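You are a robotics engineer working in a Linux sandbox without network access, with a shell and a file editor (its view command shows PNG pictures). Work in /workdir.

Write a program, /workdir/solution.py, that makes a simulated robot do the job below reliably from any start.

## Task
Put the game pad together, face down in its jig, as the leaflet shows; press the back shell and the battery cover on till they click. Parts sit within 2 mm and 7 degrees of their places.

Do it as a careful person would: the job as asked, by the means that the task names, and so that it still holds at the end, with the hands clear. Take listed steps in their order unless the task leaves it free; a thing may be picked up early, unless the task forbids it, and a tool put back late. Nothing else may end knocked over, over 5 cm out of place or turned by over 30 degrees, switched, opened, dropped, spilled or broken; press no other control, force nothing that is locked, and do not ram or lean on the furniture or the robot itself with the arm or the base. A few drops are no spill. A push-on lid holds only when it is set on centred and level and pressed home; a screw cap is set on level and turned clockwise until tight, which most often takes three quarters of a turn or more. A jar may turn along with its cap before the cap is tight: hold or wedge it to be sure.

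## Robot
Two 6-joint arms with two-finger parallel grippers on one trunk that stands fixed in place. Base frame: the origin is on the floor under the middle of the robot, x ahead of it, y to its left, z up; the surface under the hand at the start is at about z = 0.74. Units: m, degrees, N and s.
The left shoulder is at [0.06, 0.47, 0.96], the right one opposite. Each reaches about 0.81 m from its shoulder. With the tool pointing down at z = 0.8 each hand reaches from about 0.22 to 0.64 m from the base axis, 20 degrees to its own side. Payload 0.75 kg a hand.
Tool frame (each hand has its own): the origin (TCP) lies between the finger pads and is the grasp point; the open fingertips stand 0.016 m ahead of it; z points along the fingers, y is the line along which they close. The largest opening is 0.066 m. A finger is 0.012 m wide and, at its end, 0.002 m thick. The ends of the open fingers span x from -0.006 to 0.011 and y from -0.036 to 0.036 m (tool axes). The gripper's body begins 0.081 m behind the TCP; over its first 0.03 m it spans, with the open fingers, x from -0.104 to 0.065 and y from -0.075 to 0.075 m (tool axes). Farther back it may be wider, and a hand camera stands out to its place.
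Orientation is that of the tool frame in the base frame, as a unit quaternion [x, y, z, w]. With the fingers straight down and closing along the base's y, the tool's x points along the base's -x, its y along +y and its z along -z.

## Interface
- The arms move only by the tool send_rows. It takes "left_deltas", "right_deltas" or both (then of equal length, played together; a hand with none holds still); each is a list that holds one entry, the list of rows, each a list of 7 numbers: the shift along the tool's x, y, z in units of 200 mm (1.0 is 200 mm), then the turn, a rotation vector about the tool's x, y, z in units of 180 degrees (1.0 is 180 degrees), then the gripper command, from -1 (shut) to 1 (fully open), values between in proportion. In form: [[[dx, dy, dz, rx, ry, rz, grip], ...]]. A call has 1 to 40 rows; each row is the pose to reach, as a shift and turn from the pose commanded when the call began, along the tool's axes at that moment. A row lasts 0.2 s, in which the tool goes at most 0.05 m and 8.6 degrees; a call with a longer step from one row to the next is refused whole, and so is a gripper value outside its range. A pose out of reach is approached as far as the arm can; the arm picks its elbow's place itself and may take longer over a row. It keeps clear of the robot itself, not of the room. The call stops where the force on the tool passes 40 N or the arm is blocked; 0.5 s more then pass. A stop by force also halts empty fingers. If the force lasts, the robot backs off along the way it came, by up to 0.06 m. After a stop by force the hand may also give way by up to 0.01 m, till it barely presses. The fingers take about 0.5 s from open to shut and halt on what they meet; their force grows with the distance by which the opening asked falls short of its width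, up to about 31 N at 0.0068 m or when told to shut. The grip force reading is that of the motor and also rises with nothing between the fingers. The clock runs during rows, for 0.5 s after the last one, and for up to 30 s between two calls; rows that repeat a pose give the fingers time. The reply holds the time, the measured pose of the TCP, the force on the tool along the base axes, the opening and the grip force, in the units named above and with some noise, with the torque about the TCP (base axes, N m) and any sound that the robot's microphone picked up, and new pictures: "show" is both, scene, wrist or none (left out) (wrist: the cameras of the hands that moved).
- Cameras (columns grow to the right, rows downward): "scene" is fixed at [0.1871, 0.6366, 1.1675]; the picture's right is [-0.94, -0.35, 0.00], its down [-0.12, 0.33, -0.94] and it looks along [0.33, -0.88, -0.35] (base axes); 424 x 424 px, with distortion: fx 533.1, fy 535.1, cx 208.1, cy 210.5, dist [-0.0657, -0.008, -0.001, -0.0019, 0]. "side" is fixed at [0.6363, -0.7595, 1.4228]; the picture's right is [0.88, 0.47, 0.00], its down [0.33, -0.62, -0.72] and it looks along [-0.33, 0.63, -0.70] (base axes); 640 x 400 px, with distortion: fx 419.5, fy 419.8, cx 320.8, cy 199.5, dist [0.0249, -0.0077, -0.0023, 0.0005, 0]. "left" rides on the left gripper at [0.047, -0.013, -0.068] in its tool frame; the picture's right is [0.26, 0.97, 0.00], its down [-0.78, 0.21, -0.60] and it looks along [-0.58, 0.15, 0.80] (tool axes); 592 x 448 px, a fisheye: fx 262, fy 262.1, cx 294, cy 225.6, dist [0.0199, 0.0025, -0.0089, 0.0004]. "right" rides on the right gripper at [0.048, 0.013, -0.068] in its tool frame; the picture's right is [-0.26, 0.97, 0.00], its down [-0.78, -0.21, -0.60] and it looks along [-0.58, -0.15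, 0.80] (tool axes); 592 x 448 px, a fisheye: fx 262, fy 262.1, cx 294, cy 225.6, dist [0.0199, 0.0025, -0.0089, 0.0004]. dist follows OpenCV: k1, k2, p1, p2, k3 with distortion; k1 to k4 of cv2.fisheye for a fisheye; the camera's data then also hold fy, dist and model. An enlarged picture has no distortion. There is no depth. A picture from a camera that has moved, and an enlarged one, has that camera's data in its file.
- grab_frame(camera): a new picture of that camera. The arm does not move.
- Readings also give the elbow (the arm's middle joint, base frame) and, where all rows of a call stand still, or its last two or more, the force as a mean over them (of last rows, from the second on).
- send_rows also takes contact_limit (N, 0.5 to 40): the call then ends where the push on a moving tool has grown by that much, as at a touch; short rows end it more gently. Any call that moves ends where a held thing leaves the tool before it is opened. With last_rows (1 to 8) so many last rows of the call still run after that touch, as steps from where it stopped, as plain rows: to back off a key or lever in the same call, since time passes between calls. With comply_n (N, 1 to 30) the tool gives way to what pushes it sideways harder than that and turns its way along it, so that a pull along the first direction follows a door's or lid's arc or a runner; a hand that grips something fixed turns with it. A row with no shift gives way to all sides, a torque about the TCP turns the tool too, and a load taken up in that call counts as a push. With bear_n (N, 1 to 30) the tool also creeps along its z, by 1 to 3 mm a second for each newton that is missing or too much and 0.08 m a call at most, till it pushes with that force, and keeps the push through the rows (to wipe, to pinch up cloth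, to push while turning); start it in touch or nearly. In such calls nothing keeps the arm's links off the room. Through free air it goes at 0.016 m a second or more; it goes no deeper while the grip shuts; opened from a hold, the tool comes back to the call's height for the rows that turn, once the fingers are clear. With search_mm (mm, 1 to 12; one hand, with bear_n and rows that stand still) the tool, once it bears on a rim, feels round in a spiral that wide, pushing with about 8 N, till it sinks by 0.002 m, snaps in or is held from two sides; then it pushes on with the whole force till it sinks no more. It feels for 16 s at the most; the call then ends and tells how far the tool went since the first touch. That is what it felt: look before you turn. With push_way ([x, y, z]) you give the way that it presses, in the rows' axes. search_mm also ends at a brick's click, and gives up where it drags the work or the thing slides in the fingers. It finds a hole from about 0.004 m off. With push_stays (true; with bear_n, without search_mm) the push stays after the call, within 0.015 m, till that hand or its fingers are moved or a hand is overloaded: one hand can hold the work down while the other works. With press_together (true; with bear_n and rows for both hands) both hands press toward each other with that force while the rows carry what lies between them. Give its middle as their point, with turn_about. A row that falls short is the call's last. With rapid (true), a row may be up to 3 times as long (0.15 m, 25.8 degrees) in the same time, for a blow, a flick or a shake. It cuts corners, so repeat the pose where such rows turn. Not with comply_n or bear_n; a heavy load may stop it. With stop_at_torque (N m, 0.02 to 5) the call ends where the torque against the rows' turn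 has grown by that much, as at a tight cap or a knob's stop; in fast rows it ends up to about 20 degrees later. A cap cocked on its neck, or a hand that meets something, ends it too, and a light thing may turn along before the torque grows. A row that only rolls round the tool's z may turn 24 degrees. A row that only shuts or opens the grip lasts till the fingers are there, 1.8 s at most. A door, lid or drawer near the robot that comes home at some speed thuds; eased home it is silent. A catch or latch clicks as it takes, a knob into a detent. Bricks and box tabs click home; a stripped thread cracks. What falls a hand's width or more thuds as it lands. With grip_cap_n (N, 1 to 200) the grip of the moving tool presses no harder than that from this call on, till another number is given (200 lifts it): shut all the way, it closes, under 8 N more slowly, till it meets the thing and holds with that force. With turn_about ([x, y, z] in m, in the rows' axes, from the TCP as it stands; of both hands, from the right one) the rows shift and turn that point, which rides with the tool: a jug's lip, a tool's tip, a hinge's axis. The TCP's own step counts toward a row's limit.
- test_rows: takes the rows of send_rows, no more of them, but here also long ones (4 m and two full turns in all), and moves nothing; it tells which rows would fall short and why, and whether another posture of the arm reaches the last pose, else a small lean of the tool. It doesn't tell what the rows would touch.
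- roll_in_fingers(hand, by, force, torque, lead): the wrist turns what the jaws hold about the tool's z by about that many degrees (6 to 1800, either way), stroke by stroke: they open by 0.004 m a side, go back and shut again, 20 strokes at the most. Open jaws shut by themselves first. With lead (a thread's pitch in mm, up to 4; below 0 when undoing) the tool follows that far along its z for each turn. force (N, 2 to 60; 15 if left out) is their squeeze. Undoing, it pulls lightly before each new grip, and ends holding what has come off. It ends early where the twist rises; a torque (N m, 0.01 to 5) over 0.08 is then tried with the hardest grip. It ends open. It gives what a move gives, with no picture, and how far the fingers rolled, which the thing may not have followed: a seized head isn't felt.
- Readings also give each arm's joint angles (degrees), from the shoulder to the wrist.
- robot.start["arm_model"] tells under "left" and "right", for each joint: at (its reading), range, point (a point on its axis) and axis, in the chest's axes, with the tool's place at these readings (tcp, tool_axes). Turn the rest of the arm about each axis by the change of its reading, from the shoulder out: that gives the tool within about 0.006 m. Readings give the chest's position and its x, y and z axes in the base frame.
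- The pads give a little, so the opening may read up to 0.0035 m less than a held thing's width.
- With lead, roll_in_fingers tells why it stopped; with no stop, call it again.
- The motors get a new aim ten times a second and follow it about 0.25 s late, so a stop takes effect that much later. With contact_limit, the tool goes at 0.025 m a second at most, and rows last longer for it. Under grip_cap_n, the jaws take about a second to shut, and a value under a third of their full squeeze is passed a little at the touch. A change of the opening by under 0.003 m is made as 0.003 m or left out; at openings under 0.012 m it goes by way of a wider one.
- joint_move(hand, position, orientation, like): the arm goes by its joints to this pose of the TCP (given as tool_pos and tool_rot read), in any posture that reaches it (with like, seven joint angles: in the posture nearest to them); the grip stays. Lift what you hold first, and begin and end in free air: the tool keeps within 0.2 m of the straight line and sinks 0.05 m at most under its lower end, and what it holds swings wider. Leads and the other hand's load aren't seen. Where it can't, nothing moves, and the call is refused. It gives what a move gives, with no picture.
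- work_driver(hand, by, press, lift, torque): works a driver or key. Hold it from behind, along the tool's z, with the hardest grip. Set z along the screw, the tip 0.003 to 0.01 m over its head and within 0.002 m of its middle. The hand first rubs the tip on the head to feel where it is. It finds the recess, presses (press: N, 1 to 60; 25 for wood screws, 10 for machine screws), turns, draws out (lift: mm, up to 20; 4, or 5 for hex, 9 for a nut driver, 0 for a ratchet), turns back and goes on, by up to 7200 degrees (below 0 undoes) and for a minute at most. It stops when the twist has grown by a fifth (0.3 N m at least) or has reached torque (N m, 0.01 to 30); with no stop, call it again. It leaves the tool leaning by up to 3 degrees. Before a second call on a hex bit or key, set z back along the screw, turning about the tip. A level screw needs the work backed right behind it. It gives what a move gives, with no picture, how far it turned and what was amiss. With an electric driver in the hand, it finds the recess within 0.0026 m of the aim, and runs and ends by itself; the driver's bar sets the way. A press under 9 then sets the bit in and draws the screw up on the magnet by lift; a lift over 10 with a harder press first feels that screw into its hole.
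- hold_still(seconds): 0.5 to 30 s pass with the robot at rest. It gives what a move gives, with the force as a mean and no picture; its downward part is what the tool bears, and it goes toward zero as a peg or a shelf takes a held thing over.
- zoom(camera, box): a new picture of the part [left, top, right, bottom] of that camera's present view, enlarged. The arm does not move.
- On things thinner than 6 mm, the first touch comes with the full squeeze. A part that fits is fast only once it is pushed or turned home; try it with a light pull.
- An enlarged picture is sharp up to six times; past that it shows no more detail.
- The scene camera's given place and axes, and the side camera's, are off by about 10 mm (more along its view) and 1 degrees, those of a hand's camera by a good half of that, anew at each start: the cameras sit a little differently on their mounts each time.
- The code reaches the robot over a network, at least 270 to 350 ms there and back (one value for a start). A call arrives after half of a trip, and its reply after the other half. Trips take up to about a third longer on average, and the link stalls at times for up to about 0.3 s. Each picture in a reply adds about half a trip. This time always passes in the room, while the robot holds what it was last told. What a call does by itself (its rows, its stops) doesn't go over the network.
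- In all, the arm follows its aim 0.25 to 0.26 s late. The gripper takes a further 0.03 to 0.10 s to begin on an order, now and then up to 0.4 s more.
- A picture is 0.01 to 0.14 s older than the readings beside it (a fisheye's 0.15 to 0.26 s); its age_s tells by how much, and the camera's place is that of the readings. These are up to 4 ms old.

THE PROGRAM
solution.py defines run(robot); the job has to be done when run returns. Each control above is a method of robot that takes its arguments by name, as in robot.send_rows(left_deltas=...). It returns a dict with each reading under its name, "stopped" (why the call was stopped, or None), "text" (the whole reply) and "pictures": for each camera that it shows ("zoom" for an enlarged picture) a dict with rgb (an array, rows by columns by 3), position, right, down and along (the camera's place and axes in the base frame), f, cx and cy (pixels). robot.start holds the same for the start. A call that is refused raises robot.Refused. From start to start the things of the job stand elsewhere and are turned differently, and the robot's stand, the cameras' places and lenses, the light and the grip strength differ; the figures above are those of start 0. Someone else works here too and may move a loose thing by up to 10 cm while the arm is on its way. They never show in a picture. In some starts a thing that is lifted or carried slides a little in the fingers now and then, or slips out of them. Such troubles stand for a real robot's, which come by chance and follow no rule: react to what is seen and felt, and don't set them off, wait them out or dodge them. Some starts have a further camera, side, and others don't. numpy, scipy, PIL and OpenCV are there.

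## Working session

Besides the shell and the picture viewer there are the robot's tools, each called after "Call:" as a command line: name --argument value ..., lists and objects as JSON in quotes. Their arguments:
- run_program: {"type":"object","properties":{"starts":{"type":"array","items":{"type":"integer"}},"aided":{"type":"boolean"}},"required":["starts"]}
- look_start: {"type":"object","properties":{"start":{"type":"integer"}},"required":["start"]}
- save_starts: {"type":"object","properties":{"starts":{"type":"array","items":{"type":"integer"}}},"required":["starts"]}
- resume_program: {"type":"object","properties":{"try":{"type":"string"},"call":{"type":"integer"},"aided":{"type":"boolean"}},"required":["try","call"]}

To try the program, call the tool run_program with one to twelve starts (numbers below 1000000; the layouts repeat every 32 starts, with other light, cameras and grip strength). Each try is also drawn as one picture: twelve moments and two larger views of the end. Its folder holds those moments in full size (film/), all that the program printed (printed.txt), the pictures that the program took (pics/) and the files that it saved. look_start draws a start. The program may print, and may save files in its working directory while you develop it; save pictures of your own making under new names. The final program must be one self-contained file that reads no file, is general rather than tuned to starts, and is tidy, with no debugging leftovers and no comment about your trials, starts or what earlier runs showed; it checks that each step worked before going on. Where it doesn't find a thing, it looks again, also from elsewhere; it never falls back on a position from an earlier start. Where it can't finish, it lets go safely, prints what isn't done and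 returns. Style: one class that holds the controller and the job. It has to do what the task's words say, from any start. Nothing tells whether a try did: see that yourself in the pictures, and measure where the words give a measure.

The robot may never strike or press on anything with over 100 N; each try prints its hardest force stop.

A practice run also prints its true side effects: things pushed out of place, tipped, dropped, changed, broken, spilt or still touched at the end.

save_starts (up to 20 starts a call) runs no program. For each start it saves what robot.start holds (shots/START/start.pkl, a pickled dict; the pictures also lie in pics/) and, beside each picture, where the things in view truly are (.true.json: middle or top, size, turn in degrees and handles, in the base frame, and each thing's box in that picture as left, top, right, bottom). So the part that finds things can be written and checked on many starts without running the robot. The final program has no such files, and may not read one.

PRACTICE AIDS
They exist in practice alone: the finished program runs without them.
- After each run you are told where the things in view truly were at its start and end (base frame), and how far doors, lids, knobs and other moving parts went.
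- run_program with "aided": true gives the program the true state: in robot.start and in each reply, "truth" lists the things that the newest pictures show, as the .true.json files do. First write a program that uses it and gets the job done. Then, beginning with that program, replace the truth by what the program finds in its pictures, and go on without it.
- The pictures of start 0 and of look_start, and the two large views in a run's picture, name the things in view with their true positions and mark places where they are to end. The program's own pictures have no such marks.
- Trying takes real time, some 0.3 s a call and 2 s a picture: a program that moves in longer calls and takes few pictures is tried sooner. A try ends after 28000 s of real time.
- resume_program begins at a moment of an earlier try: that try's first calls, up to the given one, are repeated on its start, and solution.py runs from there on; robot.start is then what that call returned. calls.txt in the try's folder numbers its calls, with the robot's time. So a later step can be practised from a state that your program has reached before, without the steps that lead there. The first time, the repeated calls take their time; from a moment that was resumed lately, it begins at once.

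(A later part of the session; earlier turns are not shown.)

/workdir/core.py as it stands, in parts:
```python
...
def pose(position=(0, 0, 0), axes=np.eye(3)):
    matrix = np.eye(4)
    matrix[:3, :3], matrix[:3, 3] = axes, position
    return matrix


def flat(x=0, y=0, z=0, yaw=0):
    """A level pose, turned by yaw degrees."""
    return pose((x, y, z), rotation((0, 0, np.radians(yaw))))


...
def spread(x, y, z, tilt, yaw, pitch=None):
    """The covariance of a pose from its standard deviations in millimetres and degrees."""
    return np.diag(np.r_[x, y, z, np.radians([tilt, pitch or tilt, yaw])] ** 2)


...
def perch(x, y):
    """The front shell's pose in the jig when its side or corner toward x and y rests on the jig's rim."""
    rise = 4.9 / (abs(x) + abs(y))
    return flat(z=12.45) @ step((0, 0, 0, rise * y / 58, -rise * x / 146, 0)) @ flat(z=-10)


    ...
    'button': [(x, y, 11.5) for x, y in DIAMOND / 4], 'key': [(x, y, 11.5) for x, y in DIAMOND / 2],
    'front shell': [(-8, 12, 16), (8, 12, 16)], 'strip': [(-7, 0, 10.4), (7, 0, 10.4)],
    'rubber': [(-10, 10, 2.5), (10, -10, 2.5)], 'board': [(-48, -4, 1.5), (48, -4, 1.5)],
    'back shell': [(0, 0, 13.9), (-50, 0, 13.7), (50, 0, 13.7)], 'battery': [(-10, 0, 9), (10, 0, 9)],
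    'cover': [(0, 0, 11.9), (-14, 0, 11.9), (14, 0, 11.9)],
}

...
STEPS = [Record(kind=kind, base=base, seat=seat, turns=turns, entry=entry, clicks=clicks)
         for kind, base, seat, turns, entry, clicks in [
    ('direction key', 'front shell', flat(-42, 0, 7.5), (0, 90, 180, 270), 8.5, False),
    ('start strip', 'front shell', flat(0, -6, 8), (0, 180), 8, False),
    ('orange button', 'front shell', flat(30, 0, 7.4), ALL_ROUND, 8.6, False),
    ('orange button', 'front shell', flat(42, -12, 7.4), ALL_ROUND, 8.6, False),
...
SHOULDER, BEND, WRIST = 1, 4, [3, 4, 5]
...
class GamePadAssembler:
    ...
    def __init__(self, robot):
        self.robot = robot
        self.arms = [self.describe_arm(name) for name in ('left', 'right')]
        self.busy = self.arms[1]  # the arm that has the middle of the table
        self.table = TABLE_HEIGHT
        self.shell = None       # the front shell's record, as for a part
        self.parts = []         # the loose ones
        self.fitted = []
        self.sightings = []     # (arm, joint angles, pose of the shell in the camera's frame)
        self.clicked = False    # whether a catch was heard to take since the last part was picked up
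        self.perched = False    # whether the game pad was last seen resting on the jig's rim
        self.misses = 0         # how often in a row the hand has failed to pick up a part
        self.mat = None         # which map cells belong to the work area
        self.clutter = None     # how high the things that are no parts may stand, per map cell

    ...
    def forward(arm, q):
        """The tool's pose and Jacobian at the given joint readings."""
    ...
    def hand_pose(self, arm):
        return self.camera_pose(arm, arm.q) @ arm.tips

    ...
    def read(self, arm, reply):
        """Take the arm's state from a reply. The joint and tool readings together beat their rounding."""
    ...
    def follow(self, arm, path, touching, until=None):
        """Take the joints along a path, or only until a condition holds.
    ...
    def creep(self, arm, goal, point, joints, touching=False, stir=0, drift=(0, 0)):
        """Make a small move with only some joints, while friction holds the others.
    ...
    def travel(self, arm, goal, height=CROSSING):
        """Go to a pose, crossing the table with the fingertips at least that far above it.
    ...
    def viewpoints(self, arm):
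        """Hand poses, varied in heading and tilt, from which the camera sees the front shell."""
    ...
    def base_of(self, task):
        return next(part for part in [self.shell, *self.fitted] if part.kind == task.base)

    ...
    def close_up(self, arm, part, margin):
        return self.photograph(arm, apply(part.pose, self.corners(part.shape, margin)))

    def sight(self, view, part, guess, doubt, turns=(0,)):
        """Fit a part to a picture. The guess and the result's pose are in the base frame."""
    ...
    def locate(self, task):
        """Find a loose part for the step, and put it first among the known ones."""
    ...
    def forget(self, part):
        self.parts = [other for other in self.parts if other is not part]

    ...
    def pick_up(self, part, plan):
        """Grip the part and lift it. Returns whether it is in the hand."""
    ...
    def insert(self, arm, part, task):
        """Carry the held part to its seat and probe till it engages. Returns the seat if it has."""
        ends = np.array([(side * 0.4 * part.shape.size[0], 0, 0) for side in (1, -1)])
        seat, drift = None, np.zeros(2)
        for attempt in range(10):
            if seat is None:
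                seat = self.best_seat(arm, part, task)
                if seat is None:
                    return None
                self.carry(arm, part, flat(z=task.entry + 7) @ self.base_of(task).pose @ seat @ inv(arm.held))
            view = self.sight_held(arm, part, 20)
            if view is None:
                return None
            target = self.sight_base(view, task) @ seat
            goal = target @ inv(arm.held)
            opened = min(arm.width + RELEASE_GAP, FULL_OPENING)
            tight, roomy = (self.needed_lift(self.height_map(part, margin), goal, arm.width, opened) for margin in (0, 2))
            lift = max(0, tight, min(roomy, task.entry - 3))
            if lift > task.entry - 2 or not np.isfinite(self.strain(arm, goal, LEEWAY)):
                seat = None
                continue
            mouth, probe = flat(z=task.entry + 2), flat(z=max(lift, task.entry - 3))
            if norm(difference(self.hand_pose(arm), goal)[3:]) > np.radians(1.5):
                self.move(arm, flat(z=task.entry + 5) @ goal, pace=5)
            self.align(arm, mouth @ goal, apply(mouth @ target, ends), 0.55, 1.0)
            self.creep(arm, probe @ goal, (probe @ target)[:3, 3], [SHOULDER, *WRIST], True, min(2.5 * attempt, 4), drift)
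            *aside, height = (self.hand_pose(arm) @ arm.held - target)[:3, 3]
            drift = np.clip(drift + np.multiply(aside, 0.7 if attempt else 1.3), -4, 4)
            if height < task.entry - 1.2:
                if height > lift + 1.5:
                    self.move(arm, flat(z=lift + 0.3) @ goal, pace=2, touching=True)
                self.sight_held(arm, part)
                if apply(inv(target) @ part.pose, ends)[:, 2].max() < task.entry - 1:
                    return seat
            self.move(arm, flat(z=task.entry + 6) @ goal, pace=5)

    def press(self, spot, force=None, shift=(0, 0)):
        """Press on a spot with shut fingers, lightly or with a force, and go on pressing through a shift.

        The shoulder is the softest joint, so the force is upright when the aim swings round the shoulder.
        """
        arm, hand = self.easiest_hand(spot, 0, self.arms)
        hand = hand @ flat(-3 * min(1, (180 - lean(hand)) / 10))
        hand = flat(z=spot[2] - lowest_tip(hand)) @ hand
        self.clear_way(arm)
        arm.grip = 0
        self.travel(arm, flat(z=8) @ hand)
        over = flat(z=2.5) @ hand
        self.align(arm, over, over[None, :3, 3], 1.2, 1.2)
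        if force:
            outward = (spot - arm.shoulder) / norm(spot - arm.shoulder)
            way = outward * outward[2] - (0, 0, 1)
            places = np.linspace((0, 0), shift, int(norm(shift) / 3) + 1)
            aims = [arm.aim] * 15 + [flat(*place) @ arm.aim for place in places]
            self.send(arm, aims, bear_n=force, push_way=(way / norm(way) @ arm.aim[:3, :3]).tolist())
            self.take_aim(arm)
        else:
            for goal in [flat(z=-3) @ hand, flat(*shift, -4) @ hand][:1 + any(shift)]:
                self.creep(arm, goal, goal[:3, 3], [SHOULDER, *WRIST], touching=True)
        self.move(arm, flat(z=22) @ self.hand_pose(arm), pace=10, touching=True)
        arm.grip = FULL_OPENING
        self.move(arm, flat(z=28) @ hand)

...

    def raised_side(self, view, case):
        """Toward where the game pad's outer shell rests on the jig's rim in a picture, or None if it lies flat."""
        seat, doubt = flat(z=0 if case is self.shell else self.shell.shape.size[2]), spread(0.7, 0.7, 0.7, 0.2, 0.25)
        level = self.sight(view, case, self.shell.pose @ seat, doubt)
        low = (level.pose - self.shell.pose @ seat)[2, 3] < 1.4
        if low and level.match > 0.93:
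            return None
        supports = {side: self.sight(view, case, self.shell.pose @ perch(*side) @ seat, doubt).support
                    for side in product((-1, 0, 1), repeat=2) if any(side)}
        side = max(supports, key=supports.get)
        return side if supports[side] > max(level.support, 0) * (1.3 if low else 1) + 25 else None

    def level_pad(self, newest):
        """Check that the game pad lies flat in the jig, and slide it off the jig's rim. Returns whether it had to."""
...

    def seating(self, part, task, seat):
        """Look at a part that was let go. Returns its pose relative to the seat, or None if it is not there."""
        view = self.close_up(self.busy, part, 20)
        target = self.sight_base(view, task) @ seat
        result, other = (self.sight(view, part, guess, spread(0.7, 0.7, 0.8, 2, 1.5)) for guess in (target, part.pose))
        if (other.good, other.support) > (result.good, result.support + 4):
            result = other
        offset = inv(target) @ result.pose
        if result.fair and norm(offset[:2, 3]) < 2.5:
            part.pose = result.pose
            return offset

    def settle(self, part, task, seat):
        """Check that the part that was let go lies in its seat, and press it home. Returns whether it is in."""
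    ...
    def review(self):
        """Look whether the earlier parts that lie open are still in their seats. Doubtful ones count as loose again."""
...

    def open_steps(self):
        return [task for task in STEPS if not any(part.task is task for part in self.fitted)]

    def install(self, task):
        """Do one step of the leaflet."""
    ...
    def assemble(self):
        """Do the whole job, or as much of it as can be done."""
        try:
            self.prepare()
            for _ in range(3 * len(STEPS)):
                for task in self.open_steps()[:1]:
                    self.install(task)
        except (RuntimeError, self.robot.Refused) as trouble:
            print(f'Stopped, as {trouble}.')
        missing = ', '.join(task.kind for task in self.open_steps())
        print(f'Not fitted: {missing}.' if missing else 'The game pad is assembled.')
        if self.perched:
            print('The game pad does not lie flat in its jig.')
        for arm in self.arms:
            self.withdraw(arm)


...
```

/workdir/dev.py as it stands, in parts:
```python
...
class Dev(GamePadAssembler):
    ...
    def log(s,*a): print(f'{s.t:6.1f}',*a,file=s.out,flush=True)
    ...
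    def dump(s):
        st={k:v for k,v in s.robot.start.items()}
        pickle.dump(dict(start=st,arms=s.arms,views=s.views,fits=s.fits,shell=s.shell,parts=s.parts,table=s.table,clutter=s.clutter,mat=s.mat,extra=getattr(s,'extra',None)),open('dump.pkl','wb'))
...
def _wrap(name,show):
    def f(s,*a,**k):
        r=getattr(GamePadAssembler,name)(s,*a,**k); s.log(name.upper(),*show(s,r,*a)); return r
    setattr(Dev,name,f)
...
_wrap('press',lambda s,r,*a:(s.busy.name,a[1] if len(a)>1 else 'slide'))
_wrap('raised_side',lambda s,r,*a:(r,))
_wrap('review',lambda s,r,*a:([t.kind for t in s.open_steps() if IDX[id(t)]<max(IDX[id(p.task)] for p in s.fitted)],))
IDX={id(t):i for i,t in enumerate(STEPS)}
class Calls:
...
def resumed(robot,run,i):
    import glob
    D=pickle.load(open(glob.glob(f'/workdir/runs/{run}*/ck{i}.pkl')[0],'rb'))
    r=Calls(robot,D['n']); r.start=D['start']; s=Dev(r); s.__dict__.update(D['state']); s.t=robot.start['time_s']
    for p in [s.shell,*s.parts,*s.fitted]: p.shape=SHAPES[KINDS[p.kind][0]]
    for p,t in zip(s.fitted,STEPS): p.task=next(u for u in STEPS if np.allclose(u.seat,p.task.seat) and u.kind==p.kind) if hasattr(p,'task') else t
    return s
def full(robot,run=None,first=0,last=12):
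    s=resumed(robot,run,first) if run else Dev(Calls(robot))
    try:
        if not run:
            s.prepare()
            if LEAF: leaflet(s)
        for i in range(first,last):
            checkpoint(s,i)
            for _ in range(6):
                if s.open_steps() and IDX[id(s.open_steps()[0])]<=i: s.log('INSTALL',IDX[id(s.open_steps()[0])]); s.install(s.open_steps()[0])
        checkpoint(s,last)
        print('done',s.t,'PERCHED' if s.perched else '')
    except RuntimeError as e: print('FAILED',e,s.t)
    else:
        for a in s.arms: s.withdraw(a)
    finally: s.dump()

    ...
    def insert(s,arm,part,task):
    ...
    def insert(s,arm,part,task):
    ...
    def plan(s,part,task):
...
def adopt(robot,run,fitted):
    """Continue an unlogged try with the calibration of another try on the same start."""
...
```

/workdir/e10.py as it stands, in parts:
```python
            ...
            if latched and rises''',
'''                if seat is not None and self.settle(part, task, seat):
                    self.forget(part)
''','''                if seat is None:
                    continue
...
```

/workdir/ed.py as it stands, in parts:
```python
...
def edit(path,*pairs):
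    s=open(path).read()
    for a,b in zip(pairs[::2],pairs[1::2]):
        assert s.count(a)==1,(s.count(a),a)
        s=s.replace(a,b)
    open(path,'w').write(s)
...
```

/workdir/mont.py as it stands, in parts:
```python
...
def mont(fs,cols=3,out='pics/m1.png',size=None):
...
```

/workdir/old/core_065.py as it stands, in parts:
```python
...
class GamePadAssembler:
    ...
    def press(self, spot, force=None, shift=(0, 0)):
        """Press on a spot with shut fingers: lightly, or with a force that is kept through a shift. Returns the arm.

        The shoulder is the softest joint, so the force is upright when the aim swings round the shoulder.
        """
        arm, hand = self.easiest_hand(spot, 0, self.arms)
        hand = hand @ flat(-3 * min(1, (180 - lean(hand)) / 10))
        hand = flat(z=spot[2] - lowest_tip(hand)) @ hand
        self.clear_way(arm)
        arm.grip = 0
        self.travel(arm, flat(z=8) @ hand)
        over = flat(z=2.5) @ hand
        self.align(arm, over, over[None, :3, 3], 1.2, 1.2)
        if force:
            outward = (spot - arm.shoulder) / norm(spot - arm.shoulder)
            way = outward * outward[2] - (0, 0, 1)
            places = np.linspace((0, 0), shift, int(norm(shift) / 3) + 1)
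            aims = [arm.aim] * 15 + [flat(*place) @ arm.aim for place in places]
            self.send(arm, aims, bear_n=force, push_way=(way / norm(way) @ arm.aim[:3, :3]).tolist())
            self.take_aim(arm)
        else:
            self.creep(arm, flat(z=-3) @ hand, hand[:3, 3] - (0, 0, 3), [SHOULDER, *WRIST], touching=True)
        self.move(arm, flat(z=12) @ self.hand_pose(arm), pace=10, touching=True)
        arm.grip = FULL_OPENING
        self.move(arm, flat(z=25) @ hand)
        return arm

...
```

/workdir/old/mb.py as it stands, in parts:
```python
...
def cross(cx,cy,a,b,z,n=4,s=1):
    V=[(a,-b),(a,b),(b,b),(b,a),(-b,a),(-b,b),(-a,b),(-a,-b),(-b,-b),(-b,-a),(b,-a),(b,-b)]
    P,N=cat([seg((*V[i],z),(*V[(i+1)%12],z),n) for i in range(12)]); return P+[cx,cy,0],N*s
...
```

```bash
cd /workdir && ls -d runs/064*; grep "=====" runs/066_start30/log.txt; for r in runs/064*; do echo $r $(grep "=====" $r/log.txt | grep -E " (9|10|11) " | awk '{print $NF}'); done; sed -n '/===== 10 /,/===== 12 /p' runs/064_start500/log.txt | grep -E "PLAN|HELD|PROBE|INSERT|cr " | cut -c1-150
```

```text
runs/064_start431
runs/064_start451
runs/064_start480
runs/064_start482
runs/064_start484
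runs/064_start485
runs/064_start487
runs/064_start488
runs/064_start491
runs/064_start493
runs/064_start496
runs/064_start500
 134.5 ===== 0 direction key call 57
runs/064_start431 351 376 400
runs/064_start451 364 392 427
runs/064_start480 276 302 324
runs/064_start482 274 302 323
runs/064_start484 278 304 326
runs/064_start485 262 291 317
runs/064_start487 268 299 327
runs/064_start488 281 313 381
runs/064_start491 258 288 310
runs/064_start493 266 320 362
runs/064_start496 307 336 368
runs/064_start500 356 383 416
 970.9 PLAN battery [405.2 -121.0 740.1 y7.1 t0.0] right c1.8 w41 l4.5 tilt25 off [0. 3.] 
 976.7 PLAN battery [404.2 -120.8 740.4 y7.7 t0.3] right c1.8 w41 l4.5 tilt25 off [0. 3.] 
 984.1   cr 3 [ 1.09 -0.05 -0.36] [ 0.09  0.25 -0.2 ] 
 987.8 HELD True 40.0 chg [ 0.09  0.13 -0.04  0.11  0.19 -0.13] [20.8 -120.0 14.0 y97.6 t0.5]
 997.1 HELD True 40.0 chg [ 0.2   0.06  0.03 -0.13  0.32 -0.03] [0.8 -1.8 41.6 y-0.1 t0.7]
1000.2   cr 4 [-0.42  0.25 -1.57] [-0.34  0.12  0.34] 
1002.0   cr 4 [-0.07  0.29  0.65] [-0.57 -0.06  0.34] 
1004.2 PROBE 4 [0.79 0.86 3.13] [-0.71 -0.35  0.25] 
1006.0 HELD True 40.0 chg [-0.01 -0.04  0.04  0.01  0.02 -0.01] [-0.5 -0.4 42.4 y0.2 t0.4]
1009.0   cr 4 [-0.32  0.62  0.17] [-0.39  0.08  0.03] 
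1010.6   cr 3 [-1.17 -1.2  -0.22] [-0.    0.35  0.38] 
1012.4   cr 3 [-0.66 -0.78  0.19] [-0.12  0.25  0.09] 
1014.0   cr 3 [ 0.03 -0.64  0.66] [-0.11  0.07  0.18] 
1022.7 PROBE 4 [1.35 0.27 2.36] [-0.21 -0.05  0.01] stir2.5 [1.02 1.12]
1024.7 HELD True 40.1 chg [-0.3   0.01 -0.15  0.11 -2.99 -0.03] [-0.9 -1.1 41.9 y-0.0 t2.7]
1029.2   cr 4 [ 0.53  0.57 -0.68] [ 0.05 -0.14 -0.24] 
1030.8   cr 3 [-0.37 -0.78 -1.13] [0.39 0.04 0.07] 
1032.5   cr 3 [-0.9   0.09 -0.91] [ 0.16  0.27 -0.37] 
1034.1   cr 3 [-0.22  0.61  0.34] [ 0.1   0.1  -0.39] 
1042.8 PROBE 4 [-1.02 -0.32 -0.76] [ 0.65  0.46 -0.27] stir4 [1.97 1.31]
1042.8 HELD True 40.1 chg [-0.16 -0.07 -0.32  0.29 -0.8   0.47] [0.1 -0.6 33.8 y-0.4 t0.9]
1042.8 INSERT True
1048.3 PLAN cover [613.5 -186.1 740.1 y-18.4 t0.0] right c5.4 w50 l5 tilt35 off [0. 3.] 
1055.8 PLAN cover [613.3 -185.8 739.3 y-17.8 t0.3] right c5.5 w50 l5 tilt35 off [0. 3.] 
1066.3 HELD True 50.0 chg [-0.31  0.16 -0.47 -0.41  1.06 -0.29] [88.8 87.8 13.4 y72.6 t1.3]
1074.7 HELD True 50.0 chg [ 0.06 -0.13  0.58  0.36 -0.71  0.2 ] [0.2 -0.0 42.8 y-0.5 t0.6]
1077.6   cr 4 [-0.42  0.47 -0.21] [ 0.47 -0.52 -0.56] 
1079.2   cr 3 [0.65 0.51 0.47] [ 0.42 -0.79 -0.21] 
1080.8   cr 3 [-0.33 -0.16  0.1 ] [ 0.63 -0.53 -0.27] 
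1083.0 PROBE 4 [1.08 1.26 2.98] [ 0.28 -0.98 -0.29] 
1084.9 HELD True 50.0 chg [-0.05 -0.02  0.08  0.12 -0.08  0.05] [-0.7 -0.8 42.9 y0.1 t0.2]
1087.8   cr 4 [-0.35  0.25 -0.54] [ 0.21 -0.12 -0.09] 
1096.3 PROBE 4 [-0.32 -0.14 -0.25] [ 0.51 -0.03 -0.48] stir2.5 [1.41 1.64]
1096.3 HELD True 50.0 chg [-0.24 -0.01 -0.23  0.   -0.11  0.04] [-0.0 0.2 34.4 y0.3 t0.7]
1096.3 INSERT True
1109.0   cr 4 [0.4  0.22 1.19] [ 0.14 -0.22  0.03] 
```

```bash
cd /workdir && cat > solution.py <<'EOF'
import sys
sys.path.insert(0,'/workdir')
from dev import *
def run(robot):
    s=resumed(robot,'064_start500',10); task=STEPS[10]
    def state():
        r=s.robot.grab_frame(camera='scene'); t=[t for t in r['truth'] if t['name']=='back shell'][0]
        return t.get('tilt') or 0,round(t['foot_top_z'][1]*1000)
    part=s.locate(task); plan=s.plan(part,task); arm=plan.arm
    print(s.pick_up(part,plan),state())
    seat=s.insert(arm,part,task); print(seat is not None,state())
    here=s.hand_pose(arm); target=s.base_of(task).pose@seat; goal=target@inv(arm.held)
    for name,d in [('+y',(0,1)),('-y',(0,-1)),('+x',(1,0)),('-x',(-1,0))]:
        probe=flat(z=1.1)
        s.creep(arm,probe@goal,(probe@target)[:3,3],[SHOULDER,*WRIST],True)
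        q0=arm.q.copy(); h0=s.hand_pose(arm); out=[]
        tool,J=s.forward(arm,arm.q+arm.errors[:6]); J[:3]+=np.cross(J[3:].T,target[:3,3]-tool[:3,3]).T
        w=np.array([1,1,0,12,12,60]); way=s.shell.pose[:2,:2]@d
        dq=np.eye(6)[:,WRIST]@np.linalg.pinv((J[:,WRIST].T*w).T)@(np.r_[way,np.zeros(4)]*w)
        for a in (2,3,4,5,6,7,8):
            s.follow(arm,[q0+dq*(a-1),q0+dq*a],True); st=state()
            out.append((a,round(float((s.hand_pose(arm)-h0)[:2,3]@way),1),st))
            if st[0]>=3: break
        s.follow(arm,[arm.q,q0],True)
        print(name,round((h0@arm.held-target)[2,3],1),out,'back',state())
    s.dump()
EOF
```

```text
(no output)
```

Call:
resume_program --try "064_start500" --call 383 --aided true

```text
start 500: the program ran to its end; ended at 1089 s after 89 calls; force stops 0; side effects: pad battery is still touched; picture: runs/076_start500/film.png
truly, at the start (base frame, m): orange pad button middle [0.57, -0.248, 0.746], turned 61.0 degrees; cream pad button middle [0.394, -0.191, 0.746], turned -117.0 degrees; cream pad button middle [0.4, -0.064, 0.746], turned -55.0 degrees; orange pad button middle [0.459, -0.258, 0.746], turned 16.0 degrees; direction key middle [0.437, 0.125, 0.746], turned -152.0 degrees; start key strip middle [0.342, -0.033, 0.745], turned 71.0 degrees; contact rubber middle [0.533, 0.188, 0.756], turned -78.0 degrees; contact rubber middle [0.548, 0.114, 0.756], turned -78.0 degrees; pad circuit board middle [0.6, 0.163, 0.758], turned -78.0 degrees; battery pack middle [0.404, -0.121, 0.744], turned 7.0 degrees; back shell middle [0.526, -0.341, 0.749], turned -166.0 degrees; battery cover middle [0.613, -0.187, 0.746], turned -18.0 degrees; swab tube middle [0.505, -0.481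, 0.783], turned -85.0 degrees; alcohol bottle middle [0.425, -0.482, 0.783], turned -80.0 degrees; contact spray can middle [0.585, -0.48, 0.792], turned -105.0 degrees; polish bottle middle [0.35, -0.482, 0.776], turned -95.0 degrees
truly, at the end (base frame, m): orange pad button middle [0.513, -0.142, 0.753], turned 105.0 degrees; cream pad button middle [0.537, -0.142, 0.753], turned -104.0 degrees; cream pad button middle [0.525, -0.154, 0.753], turned -25.0 degrees; orange pad button middle [0.525, -0.13, 0.753], turned 0.0 degrees; direction key middle [0.525, -0.058, 0.753], turned 180.0 degrees; start key strip middle [0.519, -0.1, 0.754], turned 90.0 degrees; contact rubber middle [0.526, -0.058, 0.761], turned -180.0 degrees; contact rubber middle [0.525, -0.142, 0.761], turned -90.0 degrees; pad circuit board middle [0.526, -0.1, 0.767], turned -90.0 degrees; battery pack middle [0.525, -0.1, 0.78], turned -90.0 degrees; back shell middle [0.525, -0.1, 0.768], turned -90.0 degrees; battery cover middle [0.613, -0.187, 0.746], turned -18.0 degrees; front shell middle [0.525, -0.1, 0.759], turned -90.0 degrees; yellow lead middle [0.422, 0.381, 0.743]; leaflet middle [0.784, -0.1, 0.873], turned -90.0 degrees; ribbed rest middle [0.571, 0.157, 0.747], turned -78.0 degrees
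True (0, 777)
True (0, 777)
+y 1.0 [(2, 0.8, (0, 777)), (3, 0.8, (0, 777)), (4, 0.8, (0, 777)), (5, 1.2, (1, 778)), (6, 1.3, (1, 778)), (7, 1.4, (1, 779)), (8, 2.5, (3, 780))] back (3, 780)
-y 2.9 [(2, 0.3, (2, 779)), (3, 0.7, (1, 779)), (4, 0.9, (0, 779)), (5, 1.6, (1, 780)), (6, 1.8, (2, 780)), (7, 2.0, (2, 780)), (8, 2.4, (3, 780))] back (3, 780)
+x 2.8 [(2, 0.6, (2, 780)), (3, 1.2, (2, 780)), (4, 1.4, (2, 780)), (5, 1.4, (3, 781))] back (3, 780)
-x 2.9 [(2, 0.5, (2, 780)), (3, 0.6, (2, 780)), (4, 0.8, (0, 778)), (5, 0.8, (0, 778)), (6, 0.8, (1, 778)), (7, 0.7, (1, 778)), (8, 0.8, (1, 778))] back (1, 778)
```

```bash
cd /workdir && cp core.py old/core_076_levelpad.py && cat ed.py && python - <<'EOF'
from ed import *
p='core.py'
edit(p,"""        self.perched = False    # whether the game pad was last seen resting on the jig's rim
""","",
"""    'front shell': [(-8, 12, 16), (8, 12, 16)], 'strip': [(-7, 0, 10.4), (7, 0, 10.4)],
    'rubber': [(-10, 10, 2.5), (10, -10, 2.5)], 'board': [(-48, -4, 1.5), (48, -4, 1.5)],
    'back shell': [(0, 0, 13.9), (-50, 0, 13.7), (50, 0, 13.7)], 'battery': [(-10, 0, 9), (10, 0, 9)],
    'cover': [(0, 0, 11.9), (-14, 0, 11.9), (14, 0, 11.9)],
""","""    'strip': [(-7, 0, 10.4), (7, 0, 10.4)], 'rubber': [(-10, 10, 2.5), (10, -10, 2.5)],
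    'board': [(-48, -4, 1.5), (48, -4, 1.5)], 'back shell': [(0, 0, 13.9), (-50, 0, 13.7), (50, 0, 13.7)],
    'battery': [(-10, 0, 9), (10, 0, 9)], 'cover': [(0, 0, 11.9), (-14, 0, 11.9), (14, 0, 11.9)],
""",
"""            self.creep(arm, probe @ goal, (probe @ target)[:3, 3], [SHOULDER, *WRIST], True, min(2.5 * attempt, 4), drift)
""","""            stir = 2.3 + 0.2 * attempt if attempt else 0    # a wide spiral could lever the game pad out of the jig
            self.creep(arm, probe @ goal, (probe @ target)[:3, 3], [SHOULDER, *WRIST], True, stir, drift)
""",
"0.7 if attempt else 1.3), -4, 4)","0.7 if attempt else 1.3), -3, 3)",
'''        """Press on a spot with shut fingers, lightly or with a force, and go on pressing through a shift.
''','''        """Press on a spot with shut fingers: lightly, or with a force that lasts through a shift.
''',
"""            for goal in [flat(z=-3) @ hand, flat(*shift, -4) @ hand][:1 + any(shift)]:
                self.creep(arm, goal, goal[:3, 3], [SHOULDER, *WRIST], touching=True)
""","""            self.creep(arm, flat(z=-3) @ hand, hand[:3, 3] - (0, 0, 3), [SHOULDER, *WRIST], touching=True)
""",
"""                if seat is None:
                    continue
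                seated = self.settle(part, task, seat)
                if (self.clicked or not task.clicks) and self.level_pad(part):
                    seated = self.settle(part, task, seat)
                if seated:
                    self.forget(part)
""","""                if seat is not None and self.settle(part, task, seat):
                    self.forget(part)
""",
"""                    self.install(task)
        except""","""                    self.install(task)
            if not self.open_steps() and not self.lies_flat():
                print('The game pad rests on the rim of its jig, not flat in it.')
        except""",
"""        if self.perched:
            print('The game pad does not lie flat in its jig.')
""","")
src=open(p).read()
a=src.index("    def raised_side("); b=src.index("    def seating(")
src=src[:a]+src[b:]
new='''    def lies_flat(self):
        """Look whether the closed game pad lies flat in the jig, and not with a side or an end on the jig's rim."""
        case, doubt = self.base_of(STEPS[-1]), spread(0.7, 0.7, 0.7, 0.2, 0.25)
        self.travel(self.busy, self.viewpoints(self.busy)[0])
        view = self.close_up(self.busy, case, 8)
        level = self.sight(view, case, case.pose, doubt)
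        perched = max(self.sight(view, case, self.shell.pose @ perch(*side) @ case.task.seat, doubt).support
                      for side in product((-1, 0, 1), repeat=2) if any(side))
        return perched < max(level.support, 0) * (1.3 if (level.pose - case.pose)[2, 3] < 1.4 else 1) + 25

'''
src=src.replace("    def open_steps(self):",new+"    def open_steps(self):")
open(p,'w').write(src)
edit('dev.py',"_wrap('raised_side',","_wrap('lies_flat',","print('done',s.t,'PERCHED' if s.perched else '')","print('done',s.t,'PERCHED' if last==12 and not s.lies_flat() else '')")
EOF
diff old/core_065.py core.py; awk 'length>125' core.py
```

```text
import sys
def edit(path,*pairs):
    s=open(path).read()
    for a,b in zip(pairs[::2],pairs[1::2]):
        assert s.count(a)==1,(s.count(a),a)
        s=s.replace(a,b)
    open(path,'w').write(s)
def method(path,name,new):
    import re
    s=open(path).read()
    m=re.search(r'(    @staticmethod\n)?    def '+name+r'\(.*?(?=\n\n    (def |@|# --)|\n\n\n|\Z)',s,re.S)
    assert m,name
    s=s[:m.start()]+new.strip('\n')+s[m.end():]
    s=s.replace('\n\n\n\n    ','\n\n    ')
    open(path,'w').write(s.rstrip('\n')+'\n')
149a150,155
> def perch(x, y):
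>     """The front shell's pose in the jig when its side or corner toward x and y rests on the jig's rim."""
>     rise = 4.9 / (abs(x) + abs(y))
>     return flat(z=12.45) @ step((0, 0, 0, rise * y / 58, -rise * x / 146, 0)) @ flat(z=-10)
> 
> 
234,237c240,242
<     'strip': [(-7, 0, 10.4), (7, 0, 10.4)],
<     'rubber': [(-10, 10, 2.5), (10, -10, 2.5)], 'board': [(-48, -4, 1.5), (48, -4, 1.5)],
<     'back shell': [(0, 0, 13.9), (-50, 0, 13.7), (50, 0, 13.7)], 'battery': [(-10, 0, 9), (10, 0, 9)],
<     'cover': [(0, 0, 11.9), (-14, 0, 11.9), (14, 0, 11.9)],
---
>     'strip': [(-7, 0, 10.4), (7, 0, 10.4)], 'rubber': [(-10, 10, 2.5), (10, -10, 2.5)],
>     'board': [(-48, -4, 1.5), (48, -4, 1.5)], 'back shell': [(0, 0, 13.9), (-50, 0, 13.7), (50, 0, 13.7)],
>     'battery': [(-10, 0, 9), (10, 0, 9)], 'cover': [(0, 0, 11.9), (-14, 0, 11.9), (14, 0, 11.9)],
469,470c474,475
<     def follow(self, arm, path, touching):
<         """Take the joints along a path.
---
>     def follow(self, arm, path, touching, until=None):
>         """Take the joints along a path, or only until a condition holds.
483c488,491
<         reply = self.send(arm, [self.forward(arm, q)[0] for q in aims])
---
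>         for stretch in np.array_split(aims, len(aims) // 4 if until else 1):
>             reply = self.send(arm, [self.forward(arm, q)[0] for q in stretch])
>             if until and (reply['stopped'] or until()):
>                 return self.follow(arm, [arm.q, arm.q], touching)
497,498c505,506
<         set its height. With stir, the wrist then feels round in a spiral, out to that radius and
<         back, and makes up for the drift that the soft arm shows when it presses on something.
---
>         set its height. With stir, the wrist then feels round in a spiral of that radius till the
>         point sinks, and makes up for the drift that the soft arm shows when it presses on something.
508a517,519
>         def sunk():
>             return apply(self.hand_pose(arm) @ inv(goal), point)[2] < point[2] + 1.2
> 
515c526
<         return self.follow(arm, path, touching)
---
>         return self.follow(arm, path, touching, sunk if stir else None)
1514c1525,1526
<             lift = max(0, self.needed_lift(self.height_map(part, 0), goal, arm.width, opened))
---
>             tight, roomy = (self.needed_lift(self.height_map(part, margin), goal, arm.width, opened) for margin in (0, 2))
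>             lift = max(0, tight, min(roomy, task.entry - 3))
1522c1534,1535
<             self.creep(arm, probe @ goal, (probe @ target)[:3, 3], [SHOULDER, *WRIST], True, min(2.5 * attempt, 4), drift)
---
>             stir = 2.3 + 0.2 * attempt if attempt else 0    # a wide spiral could lever the game pad out of the jig
>             self.creep(arm, probe @ goal, (probe @ target)[:3, 3], [SHOULDER, *WRIST], True, stir, drift)
1524c1537
<             drift = np.clip(drift + np.multiply(aside, 0.7 if attempt else 1.3), -4, 4)
---
>             drift = np.clip(drift + np.multiply(aside, 0.7 if attempt else 1.3), -3, 3)
1534c1547
<         """Press on a spot with shut fingers: lightly, or with a force that is kept through a shift. Returns the arm.
---
>         """Press on a spot with shut fingers: lightly, or with a force that lasts through a shift.
1555c1568
<         self.move(arm, flat(z=12) @ self.hand_pose(arm), pace=10, touching=True)
---
>         self.move(arm, flat(z=22) @ self.hand_pose(arm), pace=10, touching=True)
1557,1558c1570
<         self.move(arm, flat(z=25) @ hand)
<         return arm
---
>         self.move(arm, flat(z=28) @ hand)
1579c1591
<     def seating(self, arm, part, task, seat):
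---
>     def seating(self, part, task, seat):
1581c1593
<         view = self.close_up(arm, part, 20)
---
>         view = self.close_up(self.busy, part, 20)
1591c1603
<     def settle(self, arm, part, task, seat):
---
>     def settle(self, part, task, seat):
1595c1607
<             offset = self.seating(arm, part, task, seat)
---
>             offset = self.seating(part, task, seat)
1603c1615
<             arm = self.press(apply(part.pose, spot), None if latched else min(22 + 3 * attempt, 30))
---
>             self.press(apply(part.pose, spot), None if latched else min(22 + 3 * attempt, 30))
1634a1647,1671
>     def review(self):
>         """Look whether the earlier parts that lie open are still in their seats. Doubtful ones count as loose again."""
>         view, doubtful = self.close_up(self.busy, self.shell, 8), []
>         for part in self.fitted[:-1]:
>             top = part.pose[2, 3] + part.shape.size[2] - self.table
>             if self.map_value(self.height_map(part, 0), part.pose[:3, 3]) < top:
>                 result = self.sight(view, part, part.pose, spread(0.7, 0.7, 0.8, 2, 1.5))
>                 if np.isfinite(result.support) and not (result.fair and norm((result.pose - part.pose)[:3, 3]) < 2):
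>                     doubtful.append(part)
>         self.fitted = [part for part in self.fitted if not any(part is other for other in doubtful)]
>         self.parts = doubtful + self.parts
> 
>     def lies_flat(self):
>         """Look whether the closed game pad lies flat in the jig, and not with a side or an end on the jig's rim."""
>         case, doubt = self.base_of(STEPS[-1]), spread(0.7, 0.7, 0.7, 0.2, 0.25)
>         self.travel(self.busy, self.viewpoints(self.busy)[0])
>         view = self.close_up(self.busy, case, 8)
>         level = self.sight(view, case, case.pose, doubt)
>         perched = max(self.sight(view, case, self.shell.pose @ perch(*side) @ case.task.seat, doubt).support
>                       for side in product((-1, 0, 1), repeat=2) if any(side))
>         return perched < max(level.support, 0) * (1.3 if (level.pose - case.pose)[2, 3] < 1.4 else 1) + 25
> 
>     def open_steps(self):
>         return [task for task in STEPS if not any(part.task is task for part in self.fitted)]
> 
1637c1674
<         seat = None
---
>         seat, handled = None, False
1643,1644c1680,1681
<                     seat = self.bring(part, task)
<                 if seat is not None and self.settle(self.busy, part, task, seat):
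---
>                     seat, handled = self.bring(part, task), True
>                 if seat is not None and self.settle(part, task, seat):
1646c1683
<                     part.pose = self.base_of(task).pose @ seat
---
>                     part.pose, part.task = self.base_of(task).pose @ seat, task
1647a1685,1686
>                     if handled:
>                         self.review()
1667,1669c1706,1710
<             for task in STEPS:
<                 self.install(task)
<             print('The game pad is assembled.')
---
>             for _ in range(3 * len(STEPS)):
>                 for task in self.open_steps()[:1]:
>                     self.install(task)
>             if not self.open_steps() and not self.lies_flat():
>                 print('The game pad rests on the rim of its jig, not flat in it.')
1671c1712,1714
<             print(f'Stopped, as {trouble}. Not fitted:', ', '.join(task.kind for task in STEPS[len(self.fitted):]))
---
>             print(f'Stopped, as {trouble}.')
>         missing = ', '.join(task.kind for task in self.open_steps())
>         print(f'Not fitted: {missing}.' if missing else 'The game pad is assembled.')
```

```bash
cd /workdir && cat > solution.py <<'EOF'
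import sys
sys.path.insert(0,'/workdir')
from dev import *
def run(robot):
    s=adopt(robot,'066_start27',4)
    s.parts=[p for p in s.parts if p.kind not in ('direction key','start strip','orange button')]
    s.travel(s.busy,flat(z=10)@s.hand_pose(s.busy))
    s.review(); print([t.kind for t in s.open_steps()])
    try:
        for _ in range(6):
            if IDX[id(s.open_steps()[0])]<=4: s.log('INSTALL',IDX[id(s.open_steps()[0])]); s.install(s.open_steps()[0])
    except RuntimeError as e: print('FAILED',e)
    print([t.kind for t in s.open_steps()])
    s.dump()
EOF
sed -n '150,160p' runs/065_start27/calls.txt | cut -c1-160
```

```text
150 373.9 s send_rows
151 375.9 s send_rows
152 376.2 s zoom
153 378.2 s send_rows
154 381.0 s send_rows
155 381.4 s zoom
156 390.1 s send_rows
157 397.2 s send_rows
158 397.6 s zoom
159 405.1 s send_rows
160 405.4 s zoom
```

Call:
resume_program --try "065_start27" --call 155

```text
start 27: the program ran to its end; ended at 583 s after 83 calls; force stops 0; side effects: none; picture: runs/077_start27/film.png
truly, at the start (base frame, m): orange pad button middle [0.62, 0.107, 0.746], turned 65.0 degrees; cream pad button middle [0.446, 0.021, 0.746], turned -4.0 degrees; cream pad button middle [0.369, -0.144, 0.746], turned -55.0 degrees; orange pad button middle [0.605, -0.115, 0.746], turned 97.0 degrees; direction key middle [0.426, -0.063, 0.746], turned 175.0 degrees; start key strip middle [0.355, 0.126, 0.745], turned 67.0 degrees; contact rubber middle [0.464, 0.276, 0.756], turned -113.0 degrees; contact rubber middle [0.435, 0.205, 0.756], turned -113.0 degrees; pad circuit board middle [0.505, 0.217, 0.758], turned -113.0 degrees; battery pack middle [0.458, -0.157, 0.744], turned 41.0 degrees; back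 shell middle [0.577, -0.219, 0.749], turned -75.0 degrees; battery cover middle [0.622, -0.045, 0.746], turned 153.0 degrees; ribbed rest middle [0.478, 0.229, 0.747], turned -113.0 degrees; front shell middle [0.525, 0.0, 0.759], turned -90.0 degrees; polish bottle middle [0.35, -0.382, 0.776], turned -95.0 degrees; alcohol bottle middle [0.425, -0.382, 0.783], turned -80.0 degrees
truly, at the end (base frame, m): orange pad button middle [0.513, -0.042, 0.753], turned 51.0 degrees; cream pad button middle [0.446, 0.021, 0.746], turned -4.0 degrees; cream pad button middle [0.537, -0.042, 0.753], turned -84.0 degrees; orange pad button middle [0.525, -0.03, 0.753], turned 146.0 degrees; direction key middle [0.525, 0.042, 0.753], turned 180.0 degrees; start key strip middle [0.519, 0.0, 0.753], turned 90.0 degrees; contact rubber middle [0.464, 0.276, 0.756], turned -113.0 degrees; contact rubber middle [0.435, 0.205, 0.756], turned -113.0 degrees; pad circuit board middle [0.505, 0.217, 0.758], turned -113.0 degrees; battery pack middle [0.458, -0.157, 0.744], turned 41.0 degrees; back shell middle [0.577, -0.219, 0.749], turned -75.0 degrees; battery cover middle [0.622, -0.045, 0.746], turned 153.0 degrees; front shell middle [0.525, 0.0, 0.759], turned -90.0 degrees; ribbed rest middle [0.478, 0.229, 0.747], turned -113.0 degrees; leaflet middle [0.774, -0.002, 0.873], turned -91.0 degrees; yellow lead middle [0.422, 0.481, 0.743]
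['cream button', 'cream button', 'rubber', 'rubber', 'board', 'back shell', 'battery', 'cover']
['cream button', 'rubber', 'rubber', 'board', 'back shell', 'battery', 'cover']
```

```bash
cd /workdir && grep -vE "  mv|  cr" runs/077_start27/log.txt | cut -c1-150 | awk 'NR<=14 || /PLAN|REVIEW|INSTALL|SEATING|INSERT|PROBE|PRESS|EXAMINE/' | head -60; ls runs/077_start27/pics | head -5; ls runs/069_start27; cat runs/069_start27/printed.txt | tail -5
```

```text
 385.9 fit0 v0 key m0.99 t1.00 d [ 0.59 -0.72 -0.82] [-0.21 -0.12  0.33]
 385.9 fit1 v0 strip m1.00 t0.99 d [ 0.05 -0.96 -0.36] [ 0.43 -0.18 -0.56]
 385.9 fit2 v0 button m0.92 t0.78 d [-1.1   0.45  0.43] [ 0.25 -1.12  0.04]
 385.9 REVIEW []
 385.9 INSTALL 4
 385.9 PLAN cream button [370.0 -144.6 741.5 y-45.0 t0.0] right c8.6 w13 l6.4 tilt40 off [-3.  2.] 
 403.9 fit3 v1 button m0.95 t1.00 d [-1.55 -0.43  0.08] [-0.18 -0.27 -0.33]
 403.9 fit4 v1 button m0.95 t1.00 d [-1.5  -0.46  0.1 ] [-0.25 -0.4  -0.13]
 403.9 fit5 v1 button m0.96 t1.00 d [-0.44  1.55  0.06] [-0.38  0.28 -2.63]
 403.9 fit6 v1 button m0.93 t1.00 d [1.51 0.48 0.1 ] [ 0.35  0.34 -1.83]
 403.9 fit7 v1 button m0.95 t1.00 d [ 0.45 -1.53  0.07] [ 0.42 -0.28 -2.8 ]
 403.9 fit8 v1 button m0.35 t0.77 d [-0.84  0.27 -0.16] [ 0.15 -3.98  0.77]
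 403.9 fit9 v1 button m0.54 t1.00 d [0.59 0.35 0.82] [  0.13 -22.44   4.15]
 403.9 fit10 v1 button m0.52 t1.00 d [-1.87  0.41  1.15] [ 0.43  6.99 -1.07]
 403.9 EXAMINE True [368.6 -143.8 741.6 y-45.3 t0.3]
 403.9 PLAN cream button [368.6 -143.8 741.6 y-45.3 t0.3] right c8.6 w13 l6.4 tilt40 off [-3.  2.] 
 437.1 PROBE 4 [ 0.21 -0.39  0.86] [-0.02  0.21 -0.07] 
 439.6 PROBE 4 [-0.34  0.25  2.12] [-0.08  0.07 -0.18] 
 451.7 PROBE 4 [-0.56 -0.97 -0.95] [ 0.17  0.08 -0.39] stir2.5 [-0.44  0.32]
 451.7 INSERT True
 456.9 SEATING True [ 0.29 -0.41  1.21  2.36  0.89 -0.12]
 467.0 PROBE 4 [0.27 0.42 2.75] [ 0.3  -0.37 -0.04] 
 470.9 PRESS right None
 470.9 SEATING True [ 0.03 -0.3  -0.26  0.3   0.31  0.1 ]
 470.9 REVIEW ['orange button']
 470.9 INSTALL 2
 470.9 PLAN orange button [524.2 -29.0 748.9 y-89.5 t0.0] right c13.9 w13 l8.7 tilt35 off [-1.  3.] 
 479.7 EXAMINE True [539.3 -26.0 762.7 y94.4 t80.9]
 479.7 PLAN orange button [539.3 -26.0 762.7 y94.4 t80.9] right c5.6 w13 lNone tilt31 off [-0. -2.] spare [388.6 -220.8 741.6 y133.1 t0.9]
 523.3 PLAN orange button [388.6 -220.8 741.6 y133.1 t0.9] right c7.9 w13 l6.4 tilt35 off [-3. -1.] 
 532.3 EXAMINE True [386.6 -222.2 741.2 y130.0 t0.5]
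 532.3 PLAN orange button [386.6 -222.2 741.2 y130.0 t0.5] right c7.8 w13 l6.4 tilt35 off [-3. -2.] 
 560.1 PROBE 4 [0.45 0.88 1.93] [ 0.69 -0.69 -0.33] 
 570.3 PROBE 4 [ 0.07 -0.36 -1.68] [ 0.17 -0.08 -0.2 ] stir2.5 [0.59 1.15]
 570.3 INSERT True
 575.4 SEATING True [-0.29 -0.12 -0.23  0.08 -0.08  0.  ]
 575.4 REVIEW ['start strip']
 575.4 INSTALL 1
 575.4 PLAN start strip [517.9 1.0 749.5 y-89.5 t0.0] right c29.3 w32 l8 tilt40 off [0. 6.] 
 581.5 EXAMINE True [517.3 1.1 750.1 y-89.9 t0.1]
 581.5 SEATING True [-0.28 -0.46  0.28  0.25 -0.13 -0.47]
192_zoom.json
192_zoom.png
196_zoom.json
196_zoom.png
200_zoom.json
calls.txt
f
film
film.png
log.txt
pics
printed.txt
solution.py
                                                                ~~~~~~^^^^^^^
  File "/workdir/dev.py", line 17, in read
    def read(s,arm,reply): s.t=reply['time_s']; s.reply=reply; s.short=reply['text'] if 'out of reach' in reply.get('text','') else getattr(s,'short',''); super().read(arm,reply)
                               ~~~~~^^^^^^^^^^
KeyError: 'time_s'
```

```bash
cd /workdir && awk '$1>=425 && $1<=471' runs/077_start27/log.txt | cut -c1-150; awk '$1==575.4' runs/077_start27/log.txt | cut -c1-130; cat mont.py; ls runs/077_start27/pics | grep png | head -12 | tr '\n' ' '
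```

```text
 427.9   mv r [537. -38. 774.] err [-1.38  1.51  0.68] [-0.17 -0.08 -0.26] F [-1.3, -0.1, -0.9] rch 536
 427.9 fit32 v4 button m0.96 t0.79 d [ 0.22 -0.12  0.  ] [-0.08 -0.13  0.63]
 427.9 HELD True 11.9 chg [ 0.18  0.03 -0.14 -0.4   0.16 -0.48] [40.7 10.6 23.7 y15.9 t0.1]
 427.9 fit33 v4 front shell m0.90 t0.79 d [-0.17 -0.26 -0.08] [ 0.02  0.09 -0.01]
 431.3   cr 4 [-0.77 -0.47 -1.26] [-0.3   0.63  0.07] 
 433.2   cr 4 [1.89 0.72 1.99] [-0.    0.36 -0.26] 
 435.1   cr 4 [-1.45 -1.1  -2.39] [-0.46  0.85  0.37] 
 437.1 PROBE 4 [ 0.21 -0.39  0.86] [-0.02  0.21 -0.07] 
 439.6 PROBE 4 [-0.34  0.25  2.12] [-0.08  0.07 -0.18] 
 441.8   mv r [537. -38. 773.] err [ 1.05 -0.19 -0.31] [ 0.13 -0.16 -0.09] F [8.3, 5.3, -2.5] rch 534
 441.8 fit34 v5 button m0.95 t0.59 d [ 0.    0.06 -0.04] [ 0.21 -0.37  0.18]
 441.8 HELD True 11.9 chg [-0.01  0.02  0.08  0.17  0.22 -0.37] [42.0 12.9 21.5 y15.2 t0.5]
 441.8 fit35 v5 front shell m0.86 t0.93 d [-0.19  0.1  -0.2 ] [ 0.04  0.12 -0.06]
 444.8   cr 4 [-0.76 -0.4  -0.63] [-0.13  0.2  -0.28] 
 446.5   cr 3 [-0.98  0.6   0.13] [-0.18 -0.13 -0.01] 
 448.1   cr 3 [-0.11 -0.43 -0.89] [ 0.17 -0.03  0.16] 
 451.7 PROBE 4 [-0.56 -0.97 -0.95] [ 0.17  0.08 -0.39] stir2.5 [-0.44  0.32]
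 451.7 fit36 v6 button m0.93 t0.51 d [ 1.01 -0.86  0.44] [-0.54  0.17 -0.57]
 451.7 HELD True 11.9 chg [ 0.71  0.12 -1.15 -0.06  0.12  0.8 ] [44.0 10.9 12.2 y14.6 t0.2]
 451.7 INSERT True
 456.9   mv r [537. -39. 785.] err [-0.57 -0.61 -1.89] [-0.13  0.28  0.1 ] F [7.7, 3.9, -2.2] rch 533
 456.9 fit37 v7 front shell m0.83 t1.00 d [-0.16 -0.18 -0.14] [ 0.05  0.08 -0.01]
 456.9 fit38 v7 button m1.00 t0.68 d [ 0.29 -0.41  1.21] [ 2.36  0.89 -0.12]
 456.9 fit39 v7 button m0.78 t0.64 d [-0.47  0.06 -0.71] [ 2.71  1.4  -0.55]
 456.9 SEATING True [ 0.29 -0.41  1.21  2.36  0.89 -0.12]
 462.2   mv r [540. -39. 772.] err [-1.49  0.39  1.65] [-0.1   0.07  0.02] F [-7.1, -6.3, 0.4] rch 536
 464.7   cr 4 [ 0.21 -0.    0.25] [ 0.29 -0.21  0.06] 
 467.0 PROBE 4 [0.27 0.42 2.75] [ 0.3  -0.37 -0.04] 
 469.3   mv r [540. -38. 786.] err [-1.31 -0.64 -0.97] [-0.19  0.08  0.01] F [10.8, 8.3, -1.2] rch 535
 470.9   mv r [540. -39. 792.] err [0.53 0.63 1.97] [-0.04 -0.16  0.01] F [-3.1, -2.7, -0.9] rch 538
 470.9 PRESS right None
 470.9 fit40 v8 front shell m0.94 t0.93 d [ 0.01  0.17 -0.66] [0.05 0.03 0.  ]
 470.9 fit41 v8 button m1.00 t1.00 d [ 0.03 -0.3  -0.26] [0.3  0.31 0.1 ]
 470.9 fit42 v8 button m1.00 t1.00 d [ 0.17 -0.03 -1.63] [-2.43 -0.74 -0.25]
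 470.9 SEATING True [ 0.03 -0.3  -0.26  0.3   0.31  0.1 ]
 470.9 fit43 v9 key m0.99 t0.99 d [ 0.28 -0.21 -1.4 ] [-0.03 -0.3  -0.03]
 470.9 fit44 v9 strip m1.00 t0.95 d [ 0.28 -0.38 -0.73] [ 0.37 -0.05 -0.34]
 470.9 fit45 v9 button m0.80 t0.27 d [-0.31  0.05 -0.17] [-0.18  0.73  0.06]
 470.9 fit46 v9 button m1.00 t1.00 d [ 0.19 -0.36 -0.78] [ 0.22  0.15 -0.07]
 470.9 REVIEW ['orange button']
 470.9 INSTALL 2
 470.9 PLAN orange button [524.2 -29.0 748.9 y-89.5 t0.0] right c13.9 w13 l8.7 tilt35 off [-1.  3.] 
 575.4   mv r [527. -28. 784.] err [-0.52 -0.78 -0.13] [0.03 0.17 0.2 ] F [-3.7, -4.2, -0.4] rch 533
 575.4 fit119 v20 front shell m0.85 t0.53 d [ 0.14 -0.54  0.09] [-0.13  0.02  0.11]
 575.4 fit120 v20 button m0.99 t1.00 d [-0.29 -0.12 -0.23] [ 0.08 -0.08  0.  ]
 575.4 fit121 v20 button m0.70 t0.57 d [-0.15 -0.17 -1.02] [-0.52  2.07  0.1 ]
 575.4 SEATING True [-0.29 -0.12 -0.23  0.08 -0.08  0.  ]
 575.4 fit122 v21 key m0.99 t0.75 d [ 0.3  -0.25 -1.24] [-0.25 -0.54 -0.1 ]
 575.4 fit123 v21 strip m1.00 t0.32 d [-0.08 -0.27 -0.77] [ 0.14 -0.28 -0.68]
 575.4 fit124 v21 button m1.00 t1.00 d [ 0.12 -0.06 -0.86] [0.51 0.   0.01]
 575.4 fit125 v21 button m1.00 t0.98 d [ 0.47 -0.44 -0.9 ] [0.86 0.25 0.04]
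 575.4 REVIEW ['start strip']
 575.4 INSTALL 1
 575.4 PLAN start strip [517.9 1.0 749.5 y-89.5 t0.0] right c29.3 w32 l8 tilt40 off [0. 6.] 
import sys,glob
from PIL import Image, ImageDraw
def mont(fs,cols=3,out='pics/m1.png',size=None):
    ims=[Image.open(f).convert('RGB') if isinstance(f,str) else Image.fromarray(f) for f in fs]
    if size: ims=[i.resize((size,int(i.height*size/i.width)),Image.LANCZOS) for i in ims]
    w=max(i.width for i in ims);h=max(i.height for i in ims)
    W=Image.new('RGB',(w*min(cols,len(ims)),h*((len(ims)+cols-1)//cols)))
    for i,im in enumerate(ims):
        if isinstance(fs[i],str): ImageDraw.Draw(im).text((3,3),fs[i].split('/')[-1][:-4],fill=(255,0,255))
        W.paste(im,((i%cols)*w,(i//cols)*h))
    W.save(out)
if __name__=='__main__':
    run,cols,size=sys.argv[1],int(sys.argv[2]),int(sys.argv[3])
    fs=[]
    for n in sys.argv[4:]:
        a,_,b=n.partition('-')
        for k in range(int(a),int(b or a)+1): fs+=sorted(glob.glob(f'runs/{run}*/pics/{k:03d}_*.png'))
    mont(fs,cols,size=size or None)
192_zoom.png 196_zoom.png 200_zoom.png 202_zoom.png 208_zoom.png 211_zoom.png 218_zoom.png 225_zoom.png 228_zoom.png 234_zoom.png 235_zoom.png 238_zoom.png 
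```

```bash
cd /workdir && python - <<'EOF'
from mont import *
fs=[f'runs/077_start27/f/{i:03d}.jpg' for i in (32,34,36,38,41,45)]
mont(fs,3,size=460)
EOF
```

```text
(no output)
```

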